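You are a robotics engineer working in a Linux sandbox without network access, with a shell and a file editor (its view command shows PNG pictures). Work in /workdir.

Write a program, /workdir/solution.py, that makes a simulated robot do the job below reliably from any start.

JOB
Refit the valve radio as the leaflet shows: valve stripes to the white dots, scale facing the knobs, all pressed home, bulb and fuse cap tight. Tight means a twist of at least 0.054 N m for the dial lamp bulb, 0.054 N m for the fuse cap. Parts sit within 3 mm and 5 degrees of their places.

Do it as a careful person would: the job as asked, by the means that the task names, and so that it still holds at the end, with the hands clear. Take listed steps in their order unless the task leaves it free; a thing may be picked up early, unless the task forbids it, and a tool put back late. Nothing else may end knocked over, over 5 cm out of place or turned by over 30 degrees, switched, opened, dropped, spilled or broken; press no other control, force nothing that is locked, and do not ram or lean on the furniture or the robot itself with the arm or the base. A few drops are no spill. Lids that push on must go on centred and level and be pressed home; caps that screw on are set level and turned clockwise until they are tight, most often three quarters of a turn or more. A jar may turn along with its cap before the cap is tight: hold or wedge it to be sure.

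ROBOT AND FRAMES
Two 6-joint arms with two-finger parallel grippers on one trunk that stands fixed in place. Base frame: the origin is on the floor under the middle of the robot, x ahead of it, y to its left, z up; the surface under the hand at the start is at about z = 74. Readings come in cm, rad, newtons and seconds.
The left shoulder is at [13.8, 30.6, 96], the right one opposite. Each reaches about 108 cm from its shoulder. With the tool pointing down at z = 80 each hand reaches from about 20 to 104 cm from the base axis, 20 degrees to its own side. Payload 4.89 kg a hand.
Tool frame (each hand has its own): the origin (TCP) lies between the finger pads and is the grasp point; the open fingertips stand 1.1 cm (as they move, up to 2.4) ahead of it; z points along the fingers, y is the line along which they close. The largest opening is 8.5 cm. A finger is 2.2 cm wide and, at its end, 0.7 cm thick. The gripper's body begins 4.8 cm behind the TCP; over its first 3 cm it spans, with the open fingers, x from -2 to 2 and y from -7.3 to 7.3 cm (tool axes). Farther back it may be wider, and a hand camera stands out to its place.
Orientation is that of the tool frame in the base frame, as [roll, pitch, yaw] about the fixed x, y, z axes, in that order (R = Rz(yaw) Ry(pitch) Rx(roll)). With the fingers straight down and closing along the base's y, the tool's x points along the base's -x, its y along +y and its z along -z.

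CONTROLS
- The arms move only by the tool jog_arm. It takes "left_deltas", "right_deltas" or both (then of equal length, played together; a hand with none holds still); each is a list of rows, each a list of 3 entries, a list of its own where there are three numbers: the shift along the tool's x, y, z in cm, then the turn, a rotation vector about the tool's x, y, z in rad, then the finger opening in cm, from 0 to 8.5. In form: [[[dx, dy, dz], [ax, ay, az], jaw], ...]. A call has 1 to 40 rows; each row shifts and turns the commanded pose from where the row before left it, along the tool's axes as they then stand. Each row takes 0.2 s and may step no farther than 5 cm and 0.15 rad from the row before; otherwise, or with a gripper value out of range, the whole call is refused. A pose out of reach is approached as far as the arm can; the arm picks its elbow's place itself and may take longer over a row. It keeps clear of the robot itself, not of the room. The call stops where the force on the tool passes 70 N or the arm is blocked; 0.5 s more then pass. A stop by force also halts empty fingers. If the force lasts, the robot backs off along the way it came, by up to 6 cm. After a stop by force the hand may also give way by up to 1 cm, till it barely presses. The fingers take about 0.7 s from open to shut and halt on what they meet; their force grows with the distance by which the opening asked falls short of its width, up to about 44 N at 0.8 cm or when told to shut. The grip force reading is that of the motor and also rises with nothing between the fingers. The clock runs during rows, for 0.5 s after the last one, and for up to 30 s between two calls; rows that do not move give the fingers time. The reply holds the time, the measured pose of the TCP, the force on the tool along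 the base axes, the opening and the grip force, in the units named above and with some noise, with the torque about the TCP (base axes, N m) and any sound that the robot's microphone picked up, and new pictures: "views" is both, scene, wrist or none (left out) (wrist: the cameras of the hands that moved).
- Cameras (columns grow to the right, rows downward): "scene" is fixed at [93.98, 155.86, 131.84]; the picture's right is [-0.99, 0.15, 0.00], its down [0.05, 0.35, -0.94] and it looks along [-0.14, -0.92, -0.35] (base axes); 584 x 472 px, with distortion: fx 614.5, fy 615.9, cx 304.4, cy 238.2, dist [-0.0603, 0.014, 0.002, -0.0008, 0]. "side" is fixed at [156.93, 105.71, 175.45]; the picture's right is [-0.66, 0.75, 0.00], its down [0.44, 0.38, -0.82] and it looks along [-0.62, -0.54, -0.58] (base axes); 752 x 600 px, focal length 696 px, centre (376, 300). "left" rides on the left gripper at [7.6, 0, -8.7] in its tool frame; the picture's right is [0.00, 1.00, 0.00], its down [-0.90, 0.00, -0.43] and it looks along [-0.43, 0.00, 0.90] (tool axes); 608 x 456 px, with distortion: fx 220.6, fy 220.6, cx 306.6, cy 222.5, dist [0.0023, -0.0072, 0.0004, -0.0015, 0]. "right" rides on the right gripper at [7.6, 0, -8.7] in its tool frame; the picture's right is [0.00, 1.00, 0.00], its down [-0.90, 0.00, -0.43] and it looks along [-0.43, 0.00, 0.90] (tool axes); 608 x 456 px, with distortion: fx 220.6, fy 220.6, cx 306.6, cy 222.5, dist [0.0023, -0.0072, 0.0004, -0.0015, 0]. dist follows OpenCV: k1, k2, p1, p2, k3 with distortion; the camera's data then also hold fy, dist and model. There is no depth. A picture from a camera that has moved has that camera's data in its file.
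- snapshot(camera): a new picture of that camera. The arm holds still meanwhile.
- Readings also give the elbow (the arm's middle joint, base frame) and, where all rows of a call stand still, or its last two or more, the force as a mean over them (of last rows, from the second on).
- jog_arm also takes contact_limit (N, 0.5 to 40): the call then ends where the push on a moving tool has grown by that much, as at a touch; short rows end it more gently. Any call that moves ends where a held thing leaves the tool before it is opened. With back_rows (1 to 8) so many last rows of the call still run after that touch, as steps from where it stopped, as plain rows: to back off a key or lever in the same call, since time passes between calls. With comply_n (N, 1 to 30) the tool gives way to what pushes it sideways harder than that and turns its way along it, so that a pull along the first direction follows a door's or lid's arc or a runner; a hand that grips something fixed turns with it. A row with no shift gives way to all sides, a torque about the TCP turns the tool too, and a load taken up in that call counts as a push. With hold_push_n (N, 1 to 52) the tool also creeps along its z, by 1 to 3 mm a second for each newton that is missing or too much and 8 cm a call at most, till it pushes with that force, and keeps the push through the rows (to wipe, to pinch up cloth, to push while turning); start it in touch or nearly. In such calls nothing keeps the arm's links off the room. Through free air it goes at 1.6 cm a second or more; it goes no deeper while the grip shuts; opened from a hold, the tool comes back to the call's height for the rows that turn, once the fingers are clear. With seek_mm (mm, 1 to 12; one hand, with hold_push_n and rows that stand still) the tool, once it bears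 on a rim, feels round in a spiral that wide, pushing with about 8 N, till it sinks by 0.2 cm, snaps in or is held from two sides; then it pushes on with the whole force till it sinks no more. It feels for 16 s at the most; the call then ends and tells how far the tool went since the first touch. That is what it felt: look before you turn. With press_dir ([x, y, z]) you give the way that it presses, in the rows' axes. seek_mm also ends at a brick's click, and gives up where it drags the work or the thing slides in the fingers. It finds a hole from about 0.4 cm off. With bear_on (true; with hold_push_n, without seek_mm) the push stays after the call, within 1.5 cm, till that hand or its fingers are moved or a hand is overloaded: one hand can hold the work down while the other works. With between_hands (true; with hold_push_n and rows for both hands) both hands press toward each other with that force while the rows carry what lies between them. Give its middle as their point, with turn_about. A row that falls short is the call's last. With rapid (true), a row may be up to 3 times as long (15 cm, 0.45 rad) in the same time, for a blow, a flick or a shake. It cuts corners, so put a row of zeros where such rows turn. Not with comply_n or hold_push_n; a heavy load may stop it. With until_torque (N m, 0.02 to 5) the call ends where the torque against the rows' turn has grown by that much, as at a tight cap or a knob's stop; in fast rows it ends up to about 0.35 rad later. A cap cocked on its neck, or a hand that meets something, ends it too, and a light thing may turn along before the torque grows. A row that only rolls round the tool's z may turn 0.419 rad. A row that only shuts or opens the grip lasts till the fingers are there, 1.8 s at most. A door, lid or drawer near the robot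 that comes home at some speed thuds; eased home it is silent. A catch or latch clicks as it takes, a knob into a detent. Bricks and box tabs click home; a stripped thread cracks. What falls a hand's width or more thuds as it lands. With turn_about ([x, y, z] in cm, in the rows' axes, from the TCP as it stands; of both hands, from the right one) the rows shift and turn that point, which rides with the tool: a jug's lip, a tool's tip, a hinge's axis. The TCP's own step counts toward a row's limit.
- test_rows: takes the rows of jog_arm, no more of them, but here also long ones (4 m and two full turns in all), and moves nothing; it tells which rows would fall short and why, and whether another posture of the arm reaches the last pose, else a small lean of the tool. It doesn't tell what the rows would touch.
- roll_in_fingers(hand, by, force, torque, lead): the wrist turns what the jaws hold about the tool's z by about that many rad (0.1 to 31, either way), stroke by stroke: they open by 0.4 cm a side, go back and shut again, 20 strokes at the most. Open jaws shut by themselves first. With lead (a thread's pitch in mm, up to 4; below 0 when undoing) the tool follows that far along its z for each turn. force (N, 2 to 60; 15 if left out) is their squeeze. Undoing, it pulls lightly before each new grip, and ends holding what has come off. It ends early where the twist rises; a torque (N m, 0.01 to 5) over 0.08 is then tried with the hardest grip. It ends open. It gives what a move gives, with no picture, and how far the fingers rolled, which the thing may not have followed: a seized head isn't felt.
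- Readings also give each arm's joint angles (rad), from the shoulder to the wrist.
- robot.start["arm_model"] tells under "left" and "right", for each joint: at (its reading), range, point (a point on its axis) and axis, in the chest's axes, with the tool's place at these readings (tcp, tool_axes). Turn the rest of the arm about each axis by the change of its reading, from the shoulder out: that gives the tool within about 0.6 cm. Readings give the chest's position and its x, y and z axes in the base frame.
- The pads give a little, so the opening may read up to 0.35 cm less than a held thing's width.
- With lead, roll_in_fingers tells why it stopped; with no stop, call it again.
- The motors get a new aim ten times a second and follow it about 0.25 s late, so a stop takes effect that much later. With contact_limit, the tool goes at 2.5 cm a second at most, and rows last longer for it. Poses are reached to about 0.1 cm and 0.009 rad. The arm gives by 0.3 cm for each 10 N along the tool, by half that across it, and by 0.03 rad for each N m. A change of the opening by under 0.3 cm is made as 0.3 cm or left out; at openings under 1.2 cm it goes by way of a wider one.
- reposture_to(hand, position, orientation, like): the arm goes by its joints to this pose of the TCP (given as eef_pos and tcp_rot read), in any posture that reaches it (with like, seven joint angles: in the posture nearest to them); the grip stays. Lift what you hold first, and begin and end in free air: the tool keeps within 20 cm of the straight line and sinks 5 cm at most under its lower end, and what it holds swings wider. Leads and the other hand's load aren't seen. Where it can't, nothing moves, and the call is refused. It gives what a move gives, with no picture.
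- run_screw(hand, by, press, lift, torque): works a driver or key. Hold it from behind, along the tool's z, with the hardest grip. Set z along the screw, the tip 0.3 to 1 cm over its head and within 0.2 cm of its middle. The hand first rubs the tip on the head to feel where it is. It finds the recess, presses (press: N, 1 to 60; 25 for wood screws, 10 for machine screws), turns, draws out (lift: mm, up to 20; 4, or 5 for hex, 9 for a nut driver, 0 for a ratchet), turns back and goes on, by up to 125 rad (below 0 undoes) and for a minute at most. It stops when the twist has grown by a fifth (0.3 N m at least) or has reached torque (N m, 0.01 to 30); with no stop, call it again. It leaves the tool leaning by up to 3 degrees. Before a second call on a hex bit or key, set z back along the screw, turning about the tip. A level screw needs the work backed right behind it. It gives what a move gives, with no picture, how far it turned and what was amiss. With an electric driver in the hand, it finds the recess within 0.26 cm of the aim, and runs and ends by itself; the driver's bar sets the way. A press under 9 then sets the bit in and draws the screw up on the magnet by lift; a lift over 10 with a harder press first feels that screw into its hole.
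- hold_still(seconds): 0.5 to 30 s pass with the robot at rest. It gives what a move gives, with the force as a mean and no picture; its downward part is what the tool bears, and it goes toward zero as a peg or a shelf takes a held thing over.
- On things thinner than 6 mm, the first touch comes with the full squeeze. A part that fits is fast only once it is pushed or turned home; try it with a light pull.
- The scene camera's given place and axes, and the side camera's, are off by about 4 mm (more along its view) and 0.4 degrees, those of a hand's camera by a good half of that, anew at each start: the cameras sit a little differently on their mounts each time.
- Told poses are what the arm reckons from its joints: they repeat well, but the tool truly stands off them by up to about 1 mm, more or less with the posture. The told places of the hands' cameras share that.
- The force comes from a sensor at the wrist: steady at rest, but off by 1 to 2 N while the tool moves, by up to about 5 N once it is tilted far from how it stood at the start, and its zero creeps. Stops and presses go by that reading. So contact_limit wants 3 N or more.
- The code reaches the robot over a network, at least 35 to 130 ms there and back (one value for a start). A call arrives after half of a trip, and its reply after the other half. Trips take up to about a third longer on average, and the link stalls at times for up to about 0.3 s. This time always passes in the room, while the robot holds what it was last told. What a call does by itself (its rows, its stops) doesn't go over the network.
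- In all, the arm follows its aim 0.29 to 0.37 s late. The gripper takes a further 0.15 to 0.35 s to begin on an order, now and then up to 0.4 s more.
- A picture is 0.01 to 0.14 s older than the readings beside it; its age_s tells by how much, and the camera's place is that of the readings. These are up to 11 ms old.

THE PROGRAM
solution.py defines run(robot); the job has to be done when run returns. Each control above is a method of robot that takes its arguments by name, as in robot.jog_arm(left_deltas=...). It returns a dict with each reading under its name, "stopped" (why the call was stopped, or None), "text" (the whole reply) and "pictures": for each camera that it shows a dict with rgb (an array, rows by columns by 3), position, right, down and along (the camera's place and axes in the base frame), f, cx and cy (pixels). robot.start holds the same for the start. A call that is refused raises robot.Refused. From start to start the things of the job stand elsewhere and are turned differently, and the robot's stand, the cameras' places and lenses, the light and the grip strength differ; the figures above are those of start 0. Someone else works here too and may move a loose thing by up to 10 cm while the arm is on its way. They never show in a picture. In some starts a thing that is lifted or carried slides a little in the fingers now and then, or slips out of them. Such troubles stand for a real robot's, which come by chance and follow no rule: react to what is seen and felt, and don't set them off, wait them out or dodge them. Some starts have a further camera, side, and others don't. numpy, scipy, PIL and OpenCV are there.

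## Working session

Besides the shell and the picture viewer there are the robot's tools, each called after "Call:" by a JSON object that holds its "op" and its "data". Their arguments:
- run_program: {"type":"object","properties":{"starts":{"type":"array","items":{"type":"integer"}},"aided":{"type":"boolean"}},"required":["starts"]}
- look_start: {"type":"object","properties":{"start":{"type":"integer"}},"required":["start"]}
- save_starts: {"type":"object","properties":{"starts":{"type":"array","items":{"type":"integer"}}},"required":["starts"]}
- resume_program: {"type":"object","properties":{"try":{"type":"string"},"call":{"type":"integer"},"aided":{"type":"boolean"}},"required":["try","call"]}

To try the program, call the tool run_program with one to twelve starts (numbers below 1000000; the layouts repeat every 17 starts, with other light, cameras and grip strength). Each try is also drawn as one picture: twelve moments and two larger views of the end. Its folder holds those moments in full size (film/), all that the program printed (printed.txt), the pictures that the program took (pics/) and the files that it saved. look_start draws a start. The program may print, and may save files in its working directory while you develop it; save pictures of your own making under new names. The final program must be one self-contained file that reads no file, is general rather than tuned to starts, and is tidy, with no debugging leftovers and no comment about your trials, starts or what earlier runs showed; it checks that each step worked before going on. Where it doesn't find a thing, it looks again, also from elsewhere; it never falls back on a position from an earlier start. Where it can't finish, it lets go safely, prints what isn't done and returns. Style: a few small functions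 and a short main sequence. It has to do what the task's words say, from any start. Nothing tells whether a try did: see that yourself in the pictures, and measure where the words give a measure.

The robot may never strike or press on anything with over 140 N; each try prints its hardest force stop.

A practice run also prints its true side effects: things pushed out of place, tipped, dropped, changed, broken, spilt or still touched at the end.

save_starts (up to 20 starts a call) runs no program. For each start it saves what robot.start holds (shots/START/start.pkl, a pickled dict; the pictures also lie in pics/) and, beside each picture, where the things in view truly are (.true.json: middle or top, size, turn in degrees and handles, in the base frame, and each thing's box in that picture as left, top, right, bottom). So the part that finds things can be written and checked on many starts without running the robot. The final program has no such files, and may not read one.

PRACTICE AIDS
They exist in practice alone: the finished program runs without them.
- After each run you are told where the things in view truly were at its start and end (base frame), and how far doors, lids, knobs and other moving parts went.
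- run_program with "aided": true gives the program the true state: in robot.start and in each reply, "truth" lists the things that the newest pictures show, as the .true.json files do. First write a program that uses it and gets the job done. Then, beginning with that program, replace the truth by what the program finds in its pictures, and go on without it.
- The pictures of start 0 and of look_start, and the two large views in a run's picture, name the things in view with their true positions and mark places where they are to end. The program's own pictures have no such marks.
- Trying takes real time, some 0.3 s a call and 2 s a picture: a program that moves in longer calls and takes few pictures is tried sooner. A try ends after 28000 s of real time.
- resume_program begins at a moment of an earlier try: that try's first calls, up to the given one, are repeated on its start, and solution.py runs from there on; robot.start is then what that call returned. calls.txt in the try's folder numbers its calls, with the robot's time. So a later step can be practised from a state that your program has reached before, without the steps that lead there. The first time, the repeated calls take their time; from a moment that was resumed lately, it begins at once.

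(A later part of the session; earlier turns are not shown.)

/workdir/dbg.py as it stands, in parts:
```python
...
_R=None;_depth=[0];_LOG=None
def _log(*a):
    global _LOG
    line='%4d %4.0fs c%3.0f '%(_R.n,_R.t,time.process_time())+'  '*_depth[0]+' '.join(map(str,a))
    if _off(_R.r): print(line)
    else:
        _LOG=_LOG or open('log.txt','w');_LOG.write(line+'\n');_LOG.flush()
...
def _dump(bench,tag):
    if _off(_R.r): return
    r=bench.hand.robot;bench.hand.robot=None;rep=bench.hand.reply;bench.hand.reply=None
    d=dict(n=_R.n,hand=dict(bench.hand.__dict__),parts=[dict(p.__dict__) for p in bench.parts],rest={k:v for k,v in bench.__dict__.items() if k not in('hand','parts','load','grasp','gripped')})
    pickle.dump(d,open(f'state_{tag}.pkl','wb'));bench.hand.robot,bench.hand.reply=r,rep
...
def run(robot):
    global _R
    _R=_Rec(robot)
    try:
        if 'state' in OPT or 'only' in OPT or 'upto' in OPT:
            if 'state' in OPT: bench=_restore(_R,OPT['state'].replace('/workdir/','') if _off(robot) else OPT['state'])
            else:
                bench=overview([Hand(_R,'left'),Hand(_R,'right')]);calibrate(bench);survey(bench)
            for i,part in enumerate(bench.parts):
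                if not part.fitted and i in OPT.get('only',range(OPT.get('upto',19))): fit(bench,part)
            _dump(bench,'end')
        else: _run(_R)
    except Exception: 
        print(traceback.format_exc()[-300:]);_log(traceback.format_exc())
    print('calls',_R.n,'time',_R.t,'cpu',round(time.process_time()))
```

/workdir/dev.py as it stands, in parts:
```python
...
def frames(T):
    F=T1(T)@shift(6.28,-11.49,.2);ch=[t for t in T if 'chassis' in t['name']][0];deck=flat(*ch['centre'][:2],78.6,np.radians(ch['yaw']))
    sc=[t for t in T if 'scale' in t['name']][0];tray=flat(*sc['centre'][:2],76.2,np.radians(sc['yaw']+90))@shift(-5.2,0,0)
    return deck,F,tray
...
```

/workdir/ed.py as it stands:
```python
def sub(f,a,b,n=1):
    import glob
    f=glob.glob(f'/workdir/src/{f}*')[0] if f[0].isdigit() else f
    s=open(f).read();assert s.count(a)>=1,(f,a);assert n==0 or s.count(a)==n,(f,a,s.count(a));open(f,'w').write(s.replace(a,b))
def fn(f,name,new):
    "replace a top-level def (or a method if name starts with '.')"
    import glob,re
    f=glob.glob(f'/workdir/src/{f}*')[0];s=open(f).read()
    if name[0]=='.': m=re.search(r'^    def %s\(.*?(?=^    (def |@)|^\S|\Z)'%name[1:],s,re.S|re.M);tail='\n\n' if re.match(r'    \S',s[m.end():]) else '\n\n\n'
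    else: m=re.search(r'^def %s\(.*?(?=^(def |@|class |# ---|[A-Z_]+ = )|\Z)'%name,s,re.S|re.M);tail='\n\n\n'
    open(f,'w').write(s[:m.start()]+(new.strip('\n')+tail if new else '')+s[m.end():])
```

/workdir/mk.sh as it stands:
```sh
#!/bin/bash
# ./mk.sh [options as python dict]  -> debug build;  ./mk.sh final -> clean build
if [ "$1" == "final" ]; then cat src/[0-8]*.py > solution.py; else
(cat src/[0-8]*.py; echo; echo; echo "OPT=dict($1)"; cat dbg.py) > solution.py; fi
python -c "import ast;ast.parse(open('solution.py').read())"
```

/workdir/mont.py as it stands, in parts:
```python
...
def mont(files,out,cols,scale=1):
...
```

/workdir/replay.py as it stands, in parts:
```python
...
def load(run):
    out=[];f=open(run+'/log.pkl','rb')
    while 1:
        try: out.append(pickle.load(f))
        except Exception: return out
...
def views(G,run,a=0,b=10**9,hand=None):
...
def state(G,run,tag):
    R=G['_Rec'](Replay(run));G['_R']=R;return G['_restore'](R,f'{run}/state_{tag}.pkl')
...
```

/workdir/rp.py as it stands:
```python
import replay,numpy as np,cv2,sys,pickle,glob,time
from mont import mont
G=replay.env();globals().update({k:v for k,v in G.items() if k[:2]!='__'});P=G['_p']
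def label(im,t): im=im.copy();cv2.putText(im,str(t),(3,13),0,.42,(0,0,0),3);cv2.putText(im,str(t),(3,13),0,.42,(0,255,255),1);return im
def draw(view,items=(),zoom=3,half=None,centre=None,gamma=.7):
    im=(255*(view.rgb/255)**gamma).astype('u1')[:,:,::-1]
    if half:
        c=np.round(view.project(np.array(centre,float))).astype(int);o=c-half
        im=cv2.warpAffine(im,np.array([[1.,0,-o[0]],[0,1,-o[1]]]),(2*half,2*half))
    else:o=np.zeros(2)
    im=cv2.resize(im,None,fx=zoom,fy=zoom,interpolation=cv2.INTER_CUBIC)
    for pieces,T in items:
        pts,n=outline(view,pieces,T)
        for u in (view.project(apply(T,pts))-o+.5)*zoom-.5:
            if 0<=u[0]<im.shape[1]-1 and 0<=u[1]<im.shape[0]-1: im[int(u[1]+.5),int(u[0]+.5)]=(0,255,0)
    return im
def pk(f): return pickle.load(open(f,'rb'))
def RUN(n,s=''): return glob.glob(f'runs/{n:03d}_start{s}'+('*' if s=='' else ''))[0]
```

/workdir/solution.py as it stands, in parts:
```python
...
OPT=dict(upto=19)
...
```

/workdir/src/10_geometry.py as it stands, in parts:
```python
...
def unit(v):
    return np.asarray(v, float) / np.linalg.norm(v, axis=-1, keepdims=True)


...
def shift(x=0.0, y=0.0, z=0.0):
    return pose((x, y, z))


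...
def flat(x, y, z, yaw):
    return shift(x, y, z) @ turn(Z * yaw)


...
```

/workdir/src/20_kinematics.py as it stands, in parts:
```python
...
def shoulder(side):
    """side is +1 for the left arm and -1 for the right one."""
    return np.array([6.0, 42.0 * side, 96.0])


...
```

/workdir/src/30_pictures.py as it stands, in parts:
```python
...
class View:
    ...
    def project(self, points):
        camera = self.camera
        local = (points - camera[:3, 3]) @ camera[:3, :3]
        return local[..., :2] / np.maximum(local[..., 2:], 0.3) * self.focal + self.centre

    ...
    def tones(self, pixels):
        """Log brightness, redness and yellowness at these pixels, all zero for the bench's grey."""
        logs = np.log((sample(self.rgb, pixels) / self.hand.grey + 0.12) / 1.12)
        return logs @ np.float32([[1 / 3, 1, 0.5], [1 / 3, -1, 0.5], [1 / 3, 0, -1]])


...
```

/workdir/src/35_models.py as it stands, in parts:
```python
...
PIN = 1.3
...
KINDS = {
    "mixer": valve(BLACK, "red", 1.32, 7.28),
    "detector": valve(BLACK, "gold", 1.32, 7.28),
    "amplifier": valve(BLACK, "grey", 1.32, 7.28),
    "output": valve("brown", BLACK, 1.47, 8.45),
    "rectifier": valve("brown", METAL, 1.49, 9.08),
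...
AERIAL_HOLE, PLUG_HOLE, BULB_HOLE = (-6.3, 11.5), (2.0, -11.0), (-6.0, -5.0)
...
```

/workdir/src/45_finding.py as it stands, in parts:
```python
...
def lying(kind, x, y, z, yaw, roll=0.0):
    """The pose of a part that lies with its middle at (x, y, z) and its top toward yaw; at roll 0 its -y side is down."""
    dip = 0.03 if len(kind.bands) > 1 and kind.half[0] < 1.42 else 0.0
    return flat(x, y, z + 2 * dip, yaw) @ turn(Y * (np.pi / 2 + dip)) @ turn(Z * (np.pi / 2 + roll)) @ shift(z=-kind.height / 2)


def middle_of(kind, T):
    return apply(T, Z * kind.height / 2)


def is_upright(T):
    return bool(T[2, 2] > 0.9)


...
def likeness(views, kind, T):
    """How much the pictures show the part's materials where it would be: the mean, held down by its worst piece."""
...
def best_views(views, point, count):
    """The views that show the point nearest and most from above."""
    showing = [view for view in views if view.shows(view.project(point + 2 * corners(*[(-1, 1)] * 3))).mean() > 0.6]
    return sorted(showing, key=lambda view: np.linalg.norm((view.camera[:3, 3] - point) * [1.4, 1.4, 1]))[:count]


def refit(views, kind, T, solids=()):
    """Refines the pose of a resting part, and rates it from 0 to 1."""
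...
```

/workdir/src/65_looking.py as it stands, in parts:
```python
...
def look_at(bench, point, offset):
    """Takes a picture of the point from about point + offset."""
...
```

```bash
cd /workdir && cut -c1-260 runs/024_start12/log.txt | head -50; echo; cut -c1-260 runs/024_start9/log.txt | head -110; cat replay.py
```

```text
   0    0s c  1 overview 
  12   15s c  5   Bench.find_fixtures -> {'deck': [0.95, 0.73], 'rack': [1.0, 0.8], 'tray': [0.95, 0.63]}
  19   32s c  6   Bench.find_fixtures -> {'deck': [0.95, 0.73], 'rack': [1.0, 0.8], 'tray': [0.95, 0.63], 'leaflet': [0.64, 0.55]}
  19   32s c  6 overview -> ('left', {'deck': '(73.11 28.37 78.60 up yaw-135 tilt0.0)', 'rack': '(89.79 54.66 76.40 up yaw-135 tilt0.0)', 'tray': '(44.39 12.43 76.20 up yaw-132 tilt0.0)', 'leaflet': '(82.73 10.24 74.00 up yaw-136 tilt0.0)'})
  25   44s c  6 calibrate -> (array([-0.04,  0.1 ,  0.11]), array([-0.24,  0.18,  0.08]), '(73.37 28.53 78.60 up yaw-135 tilt0.0)', [([73.4, 28.5, 78.8], -135.0)])
  25   44s c  6 survey 
  41   67s c 10   Bench.find_fixtures -> {'deck': [0.95, 0.73], 'rack': [1.15, 0.86], 'tray': [0.97, 0.87], 'leaflet': [0.64, 0.55], 'spare': [0.61, 0.96]}
  41   67s c 13   Bench.find_part -> capacitor (87.76 57.32 75.10 up yaw-126 tilt0.0) r0.32 err[0.06 0.02 0.03] tyaw-45.0 ttilt0
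  41   67s c 18   Bench.find_part -> plug (91.57 63.94 77.40 ax-71 el0) r0.34 err[-0.18  0.73  0.6 ] tyaw-72.0 ttilt0
  41   67s c 20   Bench.find_part -> mixer (70.63 60.19 75.49 ax-61 el-2) r0.40 err[ 0.07 -0.01 -0.02] tyaw-141.0 ttilt92
  41   67s c 20   Bench.find_part -> detector (83.01 52.79 75.10 up yaw-140 tilt0.0) r0.90 err[ 0.11 -0.01  0.04] tyaw164.0 ttilt0
  41   67s c 22   Bench.find_part -> coil can (74.25 63.72 75.48 ax43 el0) r0.62 err[ 0.01  0.03 -0.02] tyaw-137.0 ttilt90
  41   67s c 23   Bench.find_part -> coil can (75.72 51.51 75.48 ax-132 el0) r0.61 err[ 0.16  0.   -0.02] tyaw46.0 ttilt90
  41   67s c 25   Bench.find_part -> output (110.42 50.14 75.47 ax135 el0) r0.55 err[ 0.06  0.05 -0.03] tyaw-45.0 ttilt90
  41   67s c 27   Bench.find_part -> amplifier (98.18 31.34 75.49 ax104 el-2) r0.51 err[ 0.09  0.17 -0.02] tyaw26.0 ttilt92
  41   67s c 30   Bench.find_part -> rectifier (97.75 39.49 75.49 ax8 el0) r0.68 err[ 0.04  0.03 -0.01] tyaw-172.0 ttilt90
  41   67s c 30   Bench.find_part -> knob (47.26 15.00 76.20 up yaw-121 tilt0.0) r0.71 err[-5.44  1.6  -0.  ] tyaw-132.0 ttilt0
  41   67s c 30   Bench.find_part -> knob (49.20 9.32 76.20 up yaw-135 tilt0.0) r0.62 err[ 0.1   0.02 -0.  ] tyaw-132.0 ttilt0
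  41   67s c 30   Bench.find_part -> knob (52.83 13.43 76.20 up yaw-139 tilt0.0) r0.61 err[ 0.13  0.03 -0.  ] tyaw-132.0 ttilt0
  41   67s c 30   Bench.find_part -> screening can (53.30 4.92 76.20 up yaw-134 tilt0.0) r0.27 err[0.1  0.02 0.05] tyaw-132.0 ttilt0
  41   67s c 30   Bench.find_part -> screening can (57.42 9.57 76.20 up yaw-112 tilt0.0) r0.27 err[ 0.02 -0.03  0.05] tyaw-132.0 ttilt0
  41   67s c 32   Bench.find_part -> bulb (63.43 46.10 74.62 ax2 el0) r0.72 
  41   67s c 34   Bench.find_part -> fuse cap (38.79 22.52 76.20 up yaw-124 tilt0.0) r0.57 
  41   67s c 36   Bench.find_part -> aerial (131.20 85.03 74.75 ax59 el0) r0.49 err[31.07 38.21 -5.35] tyaw-45.0 ttilt0
  41   67s c 36   Bench.find_part -> scale (41.30 8.71 76.20 up yaw139 tilt0.0) r0.85 err[0.1  0.01 0.  ] tyaw138.0 ttilt0
  41   67s c 36   Bench.find_part -> fuse (41.67 16.61 74.80 up yaw-132 tilt0.0) r0.53 err[0.07 0.01 0.  ] tyaw-132.0 ttilt0
  41   67s c 36 survey -> ({'deck': '(73.37 28.53 78.60 up yaw-135 tilt0.0)', 'rack': '(90.22 54.86 76.40 up yaw-135 tilt0.0)', 'tray': '(44.76 12.60 76.20 up yaw-132 tilt0.0)', 'leaflet': '(82.73 10.24 74.00 up yaw-136 tilt0.0)', 'spare': '(105.74 69.70 76.20
  41   67s c 36 fit #0 aerial
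  41   67s c 36   inspect aerial
  41   67s c 36     !! inspect the camera can't get there
  41   67s c 36   recover 
  42   97s c 36   inspect aerial
  42   97s c 36     !! inspect the camera can't get there
  42   97s c 36   recover 
  43   98s c 36   inspect aerial
  43   98s c 36     !! inspect the camera can't get there
  43   98s c 36   recover 
  44   99s c 36   inspect aerial
  44   99s c 36     !! inspect the camera can't get there
  44   99s c 36   recover 
  45  100s c 36   inspect aerial
  45  100s c 36     !! inspect the camera can't get there
  45  100s c 36   recover 
  46  101s c 36   inspect aerial
  46  101s c 36     !! inspect the camera can't get there
  46  101s c 36   recover 
  47  102s c 36   inspect aerial
  47  102s c 36     !! inspect the camera can't get there
  47  102s c 36   recover 
  48  103s c 36   inspect aerial

   0    0s c  1 overview 
  12   15s c  5   Bench.find_fixtures -> {'deck': [0.75, 0.84], 'rack': [0.94, 0.89], 'tray': [0.99, 0.86]}
  19   32s c  6   Bench.find_fixtures -> {'deck': [0.75, 0.84], 'rack': [0.94, 0.89], 'tray': [0.99, 0.86], 'leaflet': [0.71, 0.74]}
  19   32s c  6 overview -> ('right', {'deck': '(69.93 -32.89 78.60 up yaw94 tilt0.0)', 'rack': '(102.24 -30.04 76.40 up yaw-180 tilt0.0)', 'tray': '(40.18 -29.52 76.20 up yaw-176 tilt0.0)', 'leaflet': '(80.57 -57.64 74.00 up yaw-178 tilt0.0)'})
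  25   44s c  6 calibrate -> (array([ 0.05,  0.12, -0.42]), array([-0.03, -0.05, -0.04]), '(69.99 -32.85 78.60 up yaw94 tilt0.0)', [([69.9, -32.9, 78.8], 94.0)])
  25   44s c  6 survey 
  41   67s c 10   Bench.find_fixtures -> {'deck': [0.75, 0.84], 'rack': [1.1, 0.88], 'tray': [0.96, 0.86], 'leaflet': [0.71, 0.74], 'spare': [0.47, 0.55]}
  41   67s c 13   Bench.find_part -> capacitor (92.74 -39.67 75.53 ax-117 el0) r0.73 err[ 0.02 -0.    0.03] tyaw-117.0 ttilt90
  41   67s c 18   Bench.find_part -> plug (91.00 -23.19 75.00 ax-156 el0) r0.76 err[-0.05  0.03  0.  ] tyaw22.0 ttilt90
  41   67s c 19   Bench.find_part -> mixer (102.93 -57.28 75.49 ax104 el-2) r0.69 err[ 0.04 -0.05 -0.02] tyaw101.0 ttilt92
  41   67s c 21   Bench.find_part -> detector (88.75 -42.88 75.49 ax154 el-2) r0.49 err[-0.02  0.1  -0.02] tyaw-122.0 ttilt92
  41   67s c 23   Bench.find_part -> coil can (89.00 -45.01 75.48 ax-105 el0) r0.50 err[ 0.4   1.33 -0.02] tyaw-106.0 ttilt90
  41   67s c 25   Bench.find_part -> coil can (88.12 -15.47 75.48 ax44 el0) r0.36 err[-0.95 -0.83 -0.02] tyaw-35.0 ttilt90
  41   67s c 27   Bench.find_part -> output (114.47 -50.17 75.47 ax154 el0) r0.32 err[ 0.06  0.06 -0.03] tyaw-25.0 ttilt90
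  41   67s c 27   Bench.find_part -> amplifier (102.83 -34.30 75.10 up yaw-172 tilt0.0) r0.71 err[ 0.03 -0.    0.04] tyaw57.0 ttilt0
  41   67s c 29   Bench.find_part -> rectifier (102.56 -41.46 75.10 up yaw-180 tilt0.0) r0.24 err[0.06 0.04 0.04] tyaw-90.0 ttilt0
  41   67s c 29   Bench.find_part -> knob (43.76 -29.61 76.20 up yaw179 tilt0.0) r0.78 err[-2.74  4.99 -0.  ] tyaw-176.0 ttilt0
  41   67s c 29   Bench.find_part -> knob (46.63 -34.57 76.20 up yaw-175 tilt0.0) r0.64 err[ 0.13  0.03 -0.  ] tyaw-176.0 ttilt0
  41   67s c 29   Bench.find_part -> knob (41.15 -35.00 76.20 up yaw-176 tilt0.0) r0.63 err[-5.35 -0.4  -0.  ] tyaw-176.0 ttilt0
  41   67s c 29   Bench.find_part -> screening can (47.20 -40.62 76.20 up yaw180 tilt0.0) r0.75 err[ 0.   -0.02  0.05] tyaw-176.0 ttilt0
  41   67s c 29   Bench.find_part -> screening can (41.03 -41.05 76.20 up yaw-176 tilt0.0) r0.76 err[0.03 0.05 0.05] tyaw-176.0 ttilt0
  41   67s c 31   Bench.find_part -> bulb (54.65 -40.62 74.62 ax144 el0) r0.63 
  41   67s c 32   Bench.find_part -> fuse cap (42.86 -18.31 76.20 up yaw2 tilt0.0) r0.48 
  41   67s c 34   Bench.find_part -> aerial (108.84 -41.43 75.10 up yaw-171 tilt0.0) r0.35 err[0.04 0.07 0.  ] tyaw-90.0 ttilt0
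  41   67s c 34   Bench.find_part -> scale (35.06 -29.98 76.20 up yaw94 tilt0.0) r0.82 err[0.06 0.02 0.  ] tyaw94.0 ttilt0
  41   67s c 34   Bench.find_part -> fuse None r0.20 
  41   67s c 34 survey -> ({'deck': '(69.99 -32.85 78.60 up yaw94 tilt0.0)', 'rack': '(102.55 -29.97 76.40 up yaw-180 tilt0.0)', 'tray': '(40.24 -29.59 76.20 up yaw-176 tilt0.0)', 'leaflet': '(80.57 -57.64 74.00 up yaw-178 tilt0.0)', 'spare': '(123.60 -30.49 7
  41   67s c 34 fit #0 aerial
  41   67s c 34   inspect aerial
  43   97s c 34     Bench.find_part -> aerial (108.83 -41.46 75.10 up yaw163 tilt0.0) r0.49 err[0.03 0.04 0.  ] tyaw-90.0 ttilt0
  43   97s c 34   inspect -> (108.83 -41.46 75.10 up yaw163 tilt0.0) roll_known True err[0.03 0.04 0.  ] tyaw-90.0 ttilt0
  43   97s c 35   next_move -> 134 options; tilt40 z8.8 x0.9 w1.00 sl0.7 c0.4 goal(61.66 -48.53 77.35 up yaw154 tilt0.0) seat=True
  43   97s c 35   pick tilt40 z8.8 x0.9 w1.00 sl0.7 c0.4 goal(61.66 -48.53 77.35 up yaw154 tilt0.0)
  56  118s c 35   pick -> open 1.0
  57  122s c 35   measure_load 
  58  122s c 35   measure_load -> hold change [-0.06 -0.02  0.03] [-0.09  0.32 -0.  ] deck [-0.01  0.02  0.  ] err[ 0.09 -0.06  0.  ] tyaw-101.0 ttilt0
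  58  122s c 35   set_in ('(61.67 -48.55 77.35 up yaw154 tilt0.0)', (1.25, 5.6, 10, 12))
  75  145s c 35     ease_down -> height 0.42 lever [0.08 1.16] F[ 2.2 -0.9  6.3] at [ 60.91 -48.43  86.58]
  77  148s c 35   press_home 
  86  162s c 35         heard: snap
  87  162s c 35     ease_down -> height 0.06 lever [-0.84 -0.34] F[-0.8  0.4  7.2] at [ 61.82 -48.6   89.82]
  88  164s c 35 fit #1 scale
  88  164s c 35   inspect scale
  90  168s c 35     Bench.find_part -> scale (34.96 -30.05 76.20 up yaw94 tilt0.0) r0.93 err[-0.04 -0.05  0.  ] tyaw94.0 ttilt0
  90  168s c 35   inspect -> (34.96 -30.05 76.20 up yaw94 tilt0.0) roll_known True err[-0.04 -0.05  0.  ] tyaw94.0 ttilt0
  90  168s c 35   next_move -> 86 options; tilt15 z9.0 x0.6 w0.40 sl0.7 c0.3 goal(59.77 -30.65 78.60 up yaw94 tilt0.0) seat=True
  90  168s c 35   pick tilt15 z9.0 x0.6 w0.40 sl0.7 c0.3 goal(59.77 -30.65 78.60 up yaw94 tilt0.0)
 102  188s c 36   pick -> open 0.4
 103  191s c 36   measure_load 
 104  191s c 36   measure_load -> hold change [-0. -0.  0.] [0. 0. 0.] deck [ 0.02 -0.03  0.  ] err[-0.01 -0.12  0.11] tyaw95.0 ttilt1
 104  191s c 36   set_in ('(59.80 -30.61 78.60 up yaw94 tilt0.0)', (4.3, 4.8, 2.2, 27))
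 115  203s c 36     ease_down -> height 4.45 lever [-0.23  8.41] F[-1.2  0.5  3.7] at [ 59.81 -29.94  92.06]
 140  234s c 36     ease_down -> height 0.08 lever [-0.72 -0.79] F[-0.7 -0.2 14. ] at [ 59.78 -30.08  87.7 ]
 142  238s c 36   press_home 
 157  256s c 36     ease_down -> height -0.02 lever [-0.08 -0.13] F[-1.  -1.5 20.8] at [ 59.79 -30.59  91.02]
 158  258s c 36 fit #2 coil can
 158  258s c 36   inspect coil can
 160  261s c 36     Bench.find_part -> coil can (86.78 -52.85 75.48 ax74 el0) r0.64 err[ 0.03 -0.01 -0.02] tyaw-106.0 ttilt90
 160  261s c 36   inspect -> (86.78 -52.85 75.48 ax74 el0) roll_known True err[ 0.03 -0.01 -0.02] tyaw-106.0 ttilt90
 160  261s c 37   next_move -> 86 options; tilt50 z4.6 x1.3 w2.96 sl0.7 c0.6 goal(64.58 -30.73 77.35 up yaw-86 tilt0.0) seat=True
 160  261s c 37   pick tilt50 z4.6 x1.3 w2.96 sl0.7 c0.6 goal(64.58 -30.73 77.35 up yaw-86 tilt0.0)
 162  270s c 37     !! pick it is no longer where it was
 162  270s c 37   recover 
 163  272s c 37   inspect coil can
 165  275s c 37     Bench.find_part -> coil can (86.77 -52.93 75.48 ax74 el0) r0.54 err[ 0.03 -0.09 -0.02] tyaw-106.0 ttilt90
 165  275s c 37   inspect -> (86.77 -52.93 75.48 ax74 el0) roll_known True err[ 0.03 -0.09 -0.02] tyaw-106.0 ttilt90
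 165  275s c 37   next_move -> 89 options; tilt50 z4.6 x1.3 w2.96 sl0.7 c0.6 goal(64.54 -30.78 77.35 up yaw-86 tilt0.0) seat=True
 165  275s c 37   pick tilt50 z4.6 x1.3 w2.96 sl0.7 c0.6 goal(64.54 -30.78 77.35 up yaw-86 tilt0.0)
 167  278s c 37     !! pick it is no longer where it was
 167  278s c 37   recover 
 168  280s c 37   inspect coil can
 170  283s c 38     Bench.find_part -> coil can (86.76 -52.90 75.48 ax73 el0) r0.56 err[ 0.02 -0.06 -0.02] tyaw-106.0 ttilt90
 170  283s c 38   inspect -> (86.76 -52.90 75.48 ax73 el0) roll_known True err[ 0.02 -0.06 -0.02] tyaw-106.0 ttilt90
 170  283s c 38   next_move -> 88 options; tilt50 z4.6 x1.3 w2.96 sl0.7 c0.6 goal(64.53 -30.78 77.35 up yaw-86 tilt0.0) seat=True
 170  283s c 38   pick tilt50 z4.6 x1.3 w2.96 sl0.7 c0.6 goal(64.53 -30.78 77.35 up yaw-86 tilt0.0)
 172  287s c 38     !! pick it is no longer where it was
 172  287s c 38   recover 
 173  288s c 38   inspect coil can
 175  292s c 38     Bench.find_part -> coil can (86.77 -52.92 75.48 ax73 el0) r0.59 err[ 0.03 -0.09 -0.02] tyaw-106.0 ttilt90
 175  292s c 38   inspect -> (86.77 -52.92 75.48 ax73 el0) roll_known True err[ 0.03 -0.09 -0.02] tyaw-106.0 ttilt90
 175  292s c 39   next_move -> 89 options; tilt50 z4.6 x1.3 w2.96 sl0.7 c0.6 goal(64.57 -30.78 77.35 up yaw-86 tilt0.0) seat=True
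 175  292s c 39   pick tilt50 z4.6 x1.3 w2.96 sl0.7 c0.6 goal(64.57 -30.78 77.35 up yaw-86 tilt0.0)
 177  296s c 39     !! pick it is no longer where it was
 177  296s c 39   recover 
 178  297s c 39   inspect coil can
 180  300s c 39     Bench.find_part -> coil can (86.77 -52.90 75.48 ax74 el0) r0.53 err[ 0.03 -0.06 -0.02] tyaw-106.0 ttilt90
 180  300s c 39   inspect -> (86.77 -52.90 75.48 ax74 el0) roll_known True err[ 0.03 -0.06 -0.02] tyaw-106.0 ttilt90
 180  300s c 39   next_move -> 87 options; tilt50 z4.6 x1.3 w2.96 sl0.7 c0.6 goal(64.59 -30.76 77.35 up yaw-86 tilt0.0) seat=True
 180  300s c 39   pick tilt50 z4.6 x1.3 w2.96 sl0.7 c0.6 goal(64.59 -30.76 77.35 up yaw-86 tilt0.0)
 182  305s c 40     !! pick it is no longer where it was
 182  305s c 40   recover 
 183  308s c 40   inspect coil can
 185  311s c 40     Bench.find_part -> coil can (86.75 -52.94 75.48 ax73 el0) r0.54 err[ 0.01 -0.11 -0.02] tyaw-106.0 ttilt90
 185  311s c 40   inspect -> (86.75 -52.94 75.48 ax73 el0) roll_known True err[ 0.01 -0.11 -0.02] tyaw-106.0 ttilt90
 185  311s c 40   next_move -> 90 options; tilt50 z4.6 x1.3 w2.96 sl0.7 c0.6 goal(64.52 -30.78 77.35 up yaw-86 tilt0.0) seat=True
 185  311s c 40   pick tilt50 z4.6 x1.3 w2.96 sl0.7 c0.6 goal(64.52 -30.78 77.35 up yaw-86 tilt0.0)
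 187  315s c 40     !! pick it is no longer where it was
 187  315s c 40   recover 
 188  316s c 40   inspect coil can
 190  319s c 41     Bench.find_part -> coil can (86.75 -52.90 75.48 ax74 el0) r0.55 err[ 0.01 -0.06 -0.02] tyaw-106.0 ttilt90
 190  319s c 41   inspect -> (86.75 -52.90 75.48 ax74 el0) roll_known True err[ 0.01 -0.06 -0.02] tyaw-106.0 ttilt90
 190  319s c 41   next_move -> 86 options; tilt50 z4.6 x1.3 w2.96 sl0.7 c0.6 goal(64.57 -30.75 77.35 up yaw-86 tilt0.0) seat=True
 190  319s c 41   pick tilt50 z4.6 x1.3 w2.96 sl0.7 c0.6 goal(64.57 -30.75 77.35 up yaw-86 tilt0.0)
 192  323s c 41     !! pick it is no longer where it was
 192  323s c 41   recover 
 193  325s c 41   inspect coil can
 195  328s c 41     Bench.find_part -> coil can (86.78 -52.90 75.48 ax74 el0) r0.54 err[ 0.03 -0.06 -0.02] tyaw-106.0 ttilt90
 195  328s c 41   inspect -> (86.78 -52.90 75.48 ax74 el0) roll_known True err[ 0.03 -0.06 -0.02] tyaw-106.0 ttilt90
 195  328s c 42   next_move -> 87 options; tilt50 z4.6 x1.3 w2.96 sl0.7 c0.6 goal(64.61 -30.76 77.35 up yaw-86 tilt0.0) seat=True
 195  328s c 42   pick tilt50 z4.6 x1.3 w2.96 sl0.7 c0.6 goal(64.61 -30.76 77.35 up yaw-86 tilt0.0)
"""python replay.py runs/NNN_startS [state tag] : replays recorded replies through the current code"""
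import sys,pickle,glob,numpy as np,cv2
def load(run):
    out=[];f=open(run+'/log.pkl','rb')
    while 1:
        try: out.append(pickle.load(f))
        except Exception: return out
def full(d): return dict(d,pictures={k:dict(p,rgb=cv2.imdecode(np.frombuffer(p['rgb'],'u1'),1)) for k,p in d['pictures'].items()})
class Diverged(Exception): pass
class Replay:
    offline=1
    class Refused(Exception): pass
    def __init__(s,run,n=0):
        s.L=load(run);s.start=full(s.L[0][3]);s.i=1
        if n: s.i=[i for i,e in enumerate(s.L) if e[0]>n][0]
    def __getattr__(s,name):
        def call(**kw):
            if s.i>=len(s.L) or s.L[s.i][1]!=name: raise Diverged(f'{s.i} wanted {name}')
            s.i+=1;return full(s.L[s.i-1][3])
        return call
def env(opt={}):
    G={'OPT':opt,'__name__':'sol'}
    for f in sorted(glob.glob('/workdir/src/[0-8]*.py'))+['/workdir/dbg.py']: exec(compile(open(f).read(),f,'exec'),G)
    return G
def views(G,run,a=0,b=10**9,hand=None):
    "{call: View} for the snapshots of a run"
    out={};last={}
    class H: mount=np.eye(4);grey=np.float32([106,101,91])
    for n,name,kw,d in load(run):
        if 'left_eef_pos' in d: last=d
        if a<=n<=b and name=='snapshot':
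            for k,p in full(d)['pictures'].items():
                out[n]=G['View'](p,hand or H,G['pose'](last[k+'_eef_pos'],G['Rotation'].from_euler('xyz',last[k+'_tcp_rot']).as_matrix()),last[k+'_opening'])
    return out
def state(G,run,tag):
    R=G['_Rec'](Replay(run));G['_R']=R;return G['_restore'](R,f'{run}/state_{tag}.pkl')
if __name__=='__main__':
    run=sys.argv[1];opt={};n=0
    if len(sys.argv)>2: opt['state']=f'{run}/state_{sys.argv[2]}.pkl';n=pickle.load(open(opt['state'],'rb'))['n']
    env(opt)['run'](Replay(run,n))
```

```bash
cd /workdir && cat > a1.py <<'E'
from rp import *
run=RUN(24,12);b=replay.state(G,run,'00');V=replay.views(G,run,26,41,b.hand)
print(b.hand.grey)
ims=[label(draw(v,zoom=1,gamma=1),n) for n,v in V.items()]
cv2.imwrite('v/a.png',np.vstack([np.hstack(ims[i:i+3]) for i in (2,5)]))
E
python a1.py; cat mont.py
```

```text
[105.36  99.73  92.27]
import sys,cv2,numpy as np
def mont(files,out,cols,scale=1):
    ims=[cv2.imread(f) if isinstance(f,str) else f for f in files]
    h=max(i.shape[0] for i in ims);w=max(i.shape[1] for i in ims)
    rows=(len(ims)+cols-1)//cols
    M=np.zeros((rows*h,cols*w,3),np.uint8)
    for k,i in enumerate(ims):
        M[k//cols*h:k//cols*h+i.shape[0],k%cols*w:k%cols*w+i.shape[1]]=i
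    if scale!=1: M=cv2.resize(M,None,fx=scale,fy=scale,interpolation=cv2.INTER_AREA if scale<1 else cv2.INTER_CUBIC)
    cv2.imwrite(out,M)
if __name__=='__main__':
    mont(sys.argv[4:],sys.argv[1],int(sys.argv[2]),float(sys.argv[3]))
```

View /workdir/v/a.png

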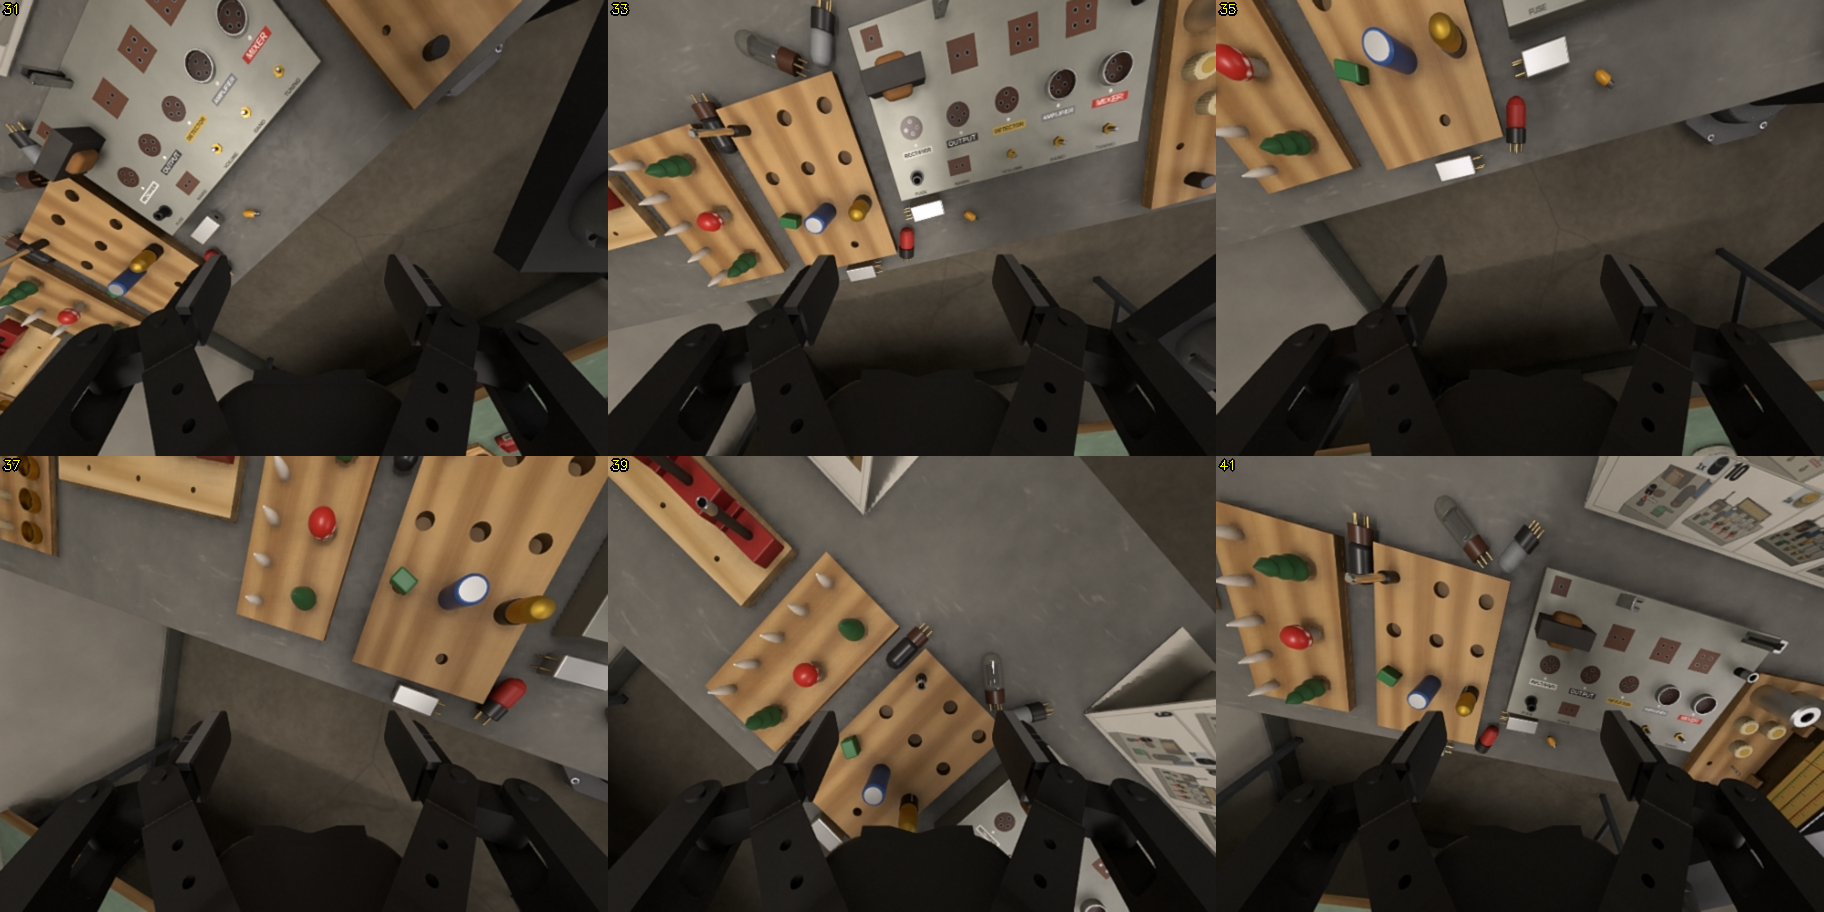

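```bash
cd /workdir && cat > a1.py <<'E'
from rp import *
run=RUN(24,9);b=replay.state(G,run,'02');V=replay.views(G,run,158,168,b.hand)
k=KINDS['coil can'];T=lying(k,87.7,-49.6,75.48,np.radians(74))
ims=[]
for n,v in V.items():
    T2,r=refit([v],k,T)
    print(n,r,likeness([v],k,T2),P(T2),v.tones(v.project(middle_of(k,T)[None]+Z*1.5)))
    ims.append(label(draw(v,[(k.pieces,T2)],zoom=2,half=110,centre=middle_of(k,T),gamma=1),n))
mont(ims,'v/a.png',4)
E
python a1.py
```

```text
160 0.7073724683700876 0.9761740063507209 (86.78 -52.85 75.48 ax74 el0) [[ 0.75 -0.02 -0.07]]
162 0.007468667109595065 0.011763150697612228 (86.81 -52.84 75.48 ax74 el0) [[0.04 0.01 0.03]]
165 0.6001232149376599 0.9761040242961937 (86.77 -52.93 75.48 ax74 el0) [[ 0.91 -0.02 -0.08]]
167 0.0029444456473196137 0.004416668470979421 (86.80 -52.83 75.48 ax74 el0) [[0.05 0.01 0.02]]
```

View /workdir/v/a.png

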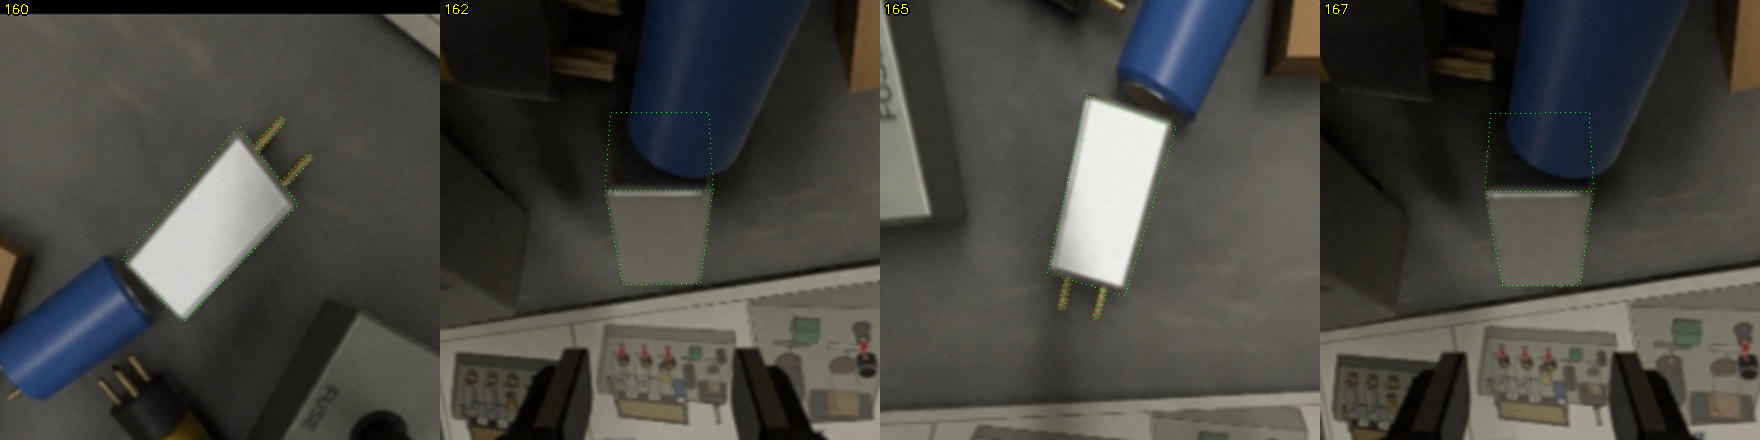

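```bash
cd /workdir && cat > a1.py <<'E'
from rp import *
run=RUN(24,12);b=replay.state(G,run,'00');V=replay.views(G,run,26,41,b.hand);views=list(V.values())
ims=[]
rack,tray=b.frames['rack'],b.frames['tray']
for name,T in (('aerial',rack@shift(*AERIAL_HOLE,-PIN)),('plug',flat(92.3,61.6,75.1,np.radians(-72+90))),('capacitor',flat(87.7,57.3,75.1,np.radians(45))),('screening can',flat(57.4,9.6,76.2,0)),('mixer',b.parts[9].T)):
    k=KINDS[name];vs=best_views(views,middle_of(k,T),3)
    T2,r=refit(views,k,T);l=likeness(vs,k,T2)
    print(name,'share %.2f like %.2f'%(r/l,l),[round(likeness([v],k,T2),2) for v in vs],P(T2))
    ims+=[label(draw(v,[(k.pieces,T2)],zoom=3,half=45,centre=middle_of(k,T),gamma=1),name) for v in vs]
mont(ims,'v/a.png',6)
E
python a1.py
```

```text
aerial share 0.84 like 0.57 [0.0, 0.0, np.float64(0.59)] (102.78 51.19 75.10 up yaw-135 tilt0.0)
plug share 0.82 like 0.30 [np.float64(0.99), np.float64(0.98), np.float64(0.24)] (92.33 61.67 75.10 up yaw19 tilt0.0)
capacitor share 0.96 like 0.33 [np.float64(0.98), np.float64(0.97), np.float64(0.26)] (87.76 57.32 75.10 up yaw56 tilt0.0)
screening can share 0.83 like 0.33 [np.float64(0.26), np.float64(0.27), np.float64(0.89)] (57.42 9.58 76.20 up yaw6 tilt0.0)
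mixer share 0.88 like 0.49 [np.float64(0.7), np.float64(0.68), np.float64(0.48)] (70.63 60.18 75.49 ax-61 el-2)
```

View /workdir/v/a.png

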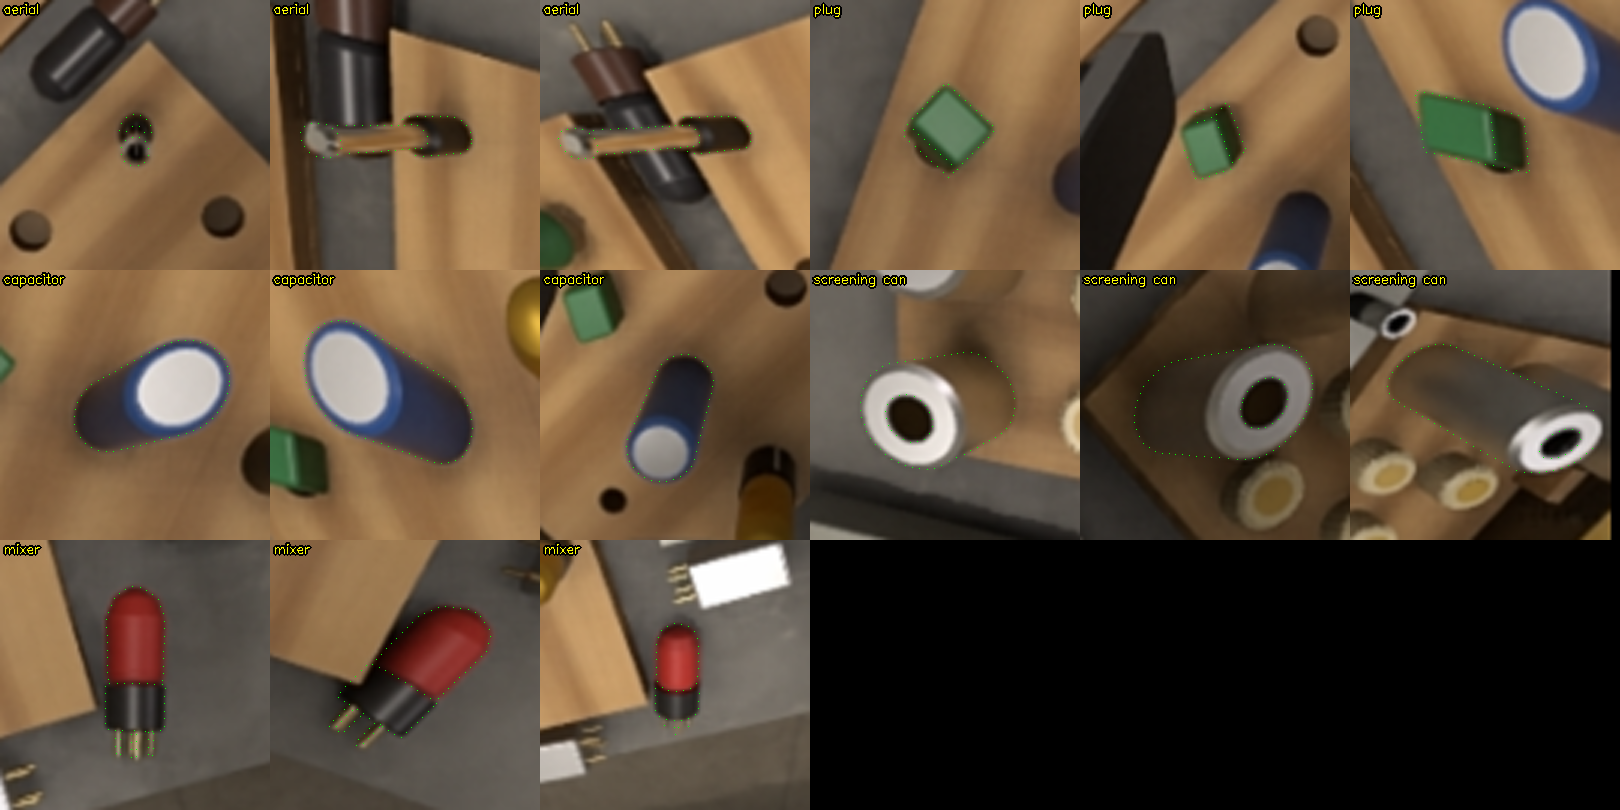

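```bash
cd /workdir && python - <<'E'
import replay
L=replay.load('runs/024_start12')
d=[e for e in L if e[1]=='snapshot'][8][3]
print(d.keys());print(d['truth'][:3]);print([t['name'] for t in d['truth']])
print([t['name'] for t in L[0][3]['truth']])
E
cat >> dbg.py <<'E'
def _collect(bench):
    names={'aerial':'aerial','coil can':'coil','capacitor':'capac','detector':'detector','output':'output','rectifier':'rectifier','mixer':'mixer','amplifier':'amplifier','plug':'plug','fuse':'mains'}
    pts=[(np.array(t['centre'],float),t['tilt']<30) for t in _R.start['truth'] if any(k in t['name'] for k in names.values())]
    pts+=[(p.middle,is_upright(p.T)) for p in (bench.parts[5],bench.parts[11],bench.parts[15],bench.parts[16]) if p.T is not None]
    for p in bench.parts:
        if p.T is not None and np.linalg.norm(p.middle-bench.frames['deck'][:3,3])>55: p.T=None
    for m,up in pts:
        side=unit((shoulder(bench.hand.side)-m)*(1,1,0))
        try: look_at(bench,m,Z*15+11*side if up else Z*18)
        except Trouble as e: _log('no look',m)
E
python - <<'E'
from ed import *
sub('dbg.py',"            _dump(bench,'end')\n","            _dump(bench,'end')\n            if 'collect' in OPT: _collect(bench)\n")
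E
./mk.sh "upto=0,collect=1"
```

```text
dict_keys(['stopped', 'text', 'taken', 'truth', 'pictures'])
[{'name': 'radio chassis', 'centre': [73.4, 28.5, 78.8], 'size': [35.0, 22.5, 9.6], 'yaw': -135.0, 'tilt': 0, 'foot_top_z': [74.0, 83.6]}, {'name': 'tuning scale', 'centre': [41.2, 8.7, 81.2], 'size': [19.8, 0.4, 10.0], 'yaw': 138.0, 'tilt': 0, 'foot_top_z': [76.2, 86.2]}, {'name': 'rectifier valve', 'centre': [102.2, 40.1, 75.5], 'size': [3.0, 3.0, 9.1], 'yaw': -172.0, 'tilt': 90, 'foot_top_z': [74.0, 77.0]}]
['radio chassis', 'tuning scale', 'rectifier valve', 'output valve', 'detector valve', 'amplifier valve', 'mixer valve', 'square coil can', 'square coil can', 'smoothing capacitor', 'voltage plug', 'telescopic aerial', 'round screening can', 'round screening can', 'control knob', 'control knob']
['radio chassis', 'mains fuse', 'tuning scale', 'rectifier valve', 'output valve', 'detector valve', 'amplifier valve', 'mixer valve', 'square coil can', 'square coil can', 'smoothing capacitor', 'voltage plug', 'telescopic aerial', 'round screening can', 'round screening can', 'control knob']
```

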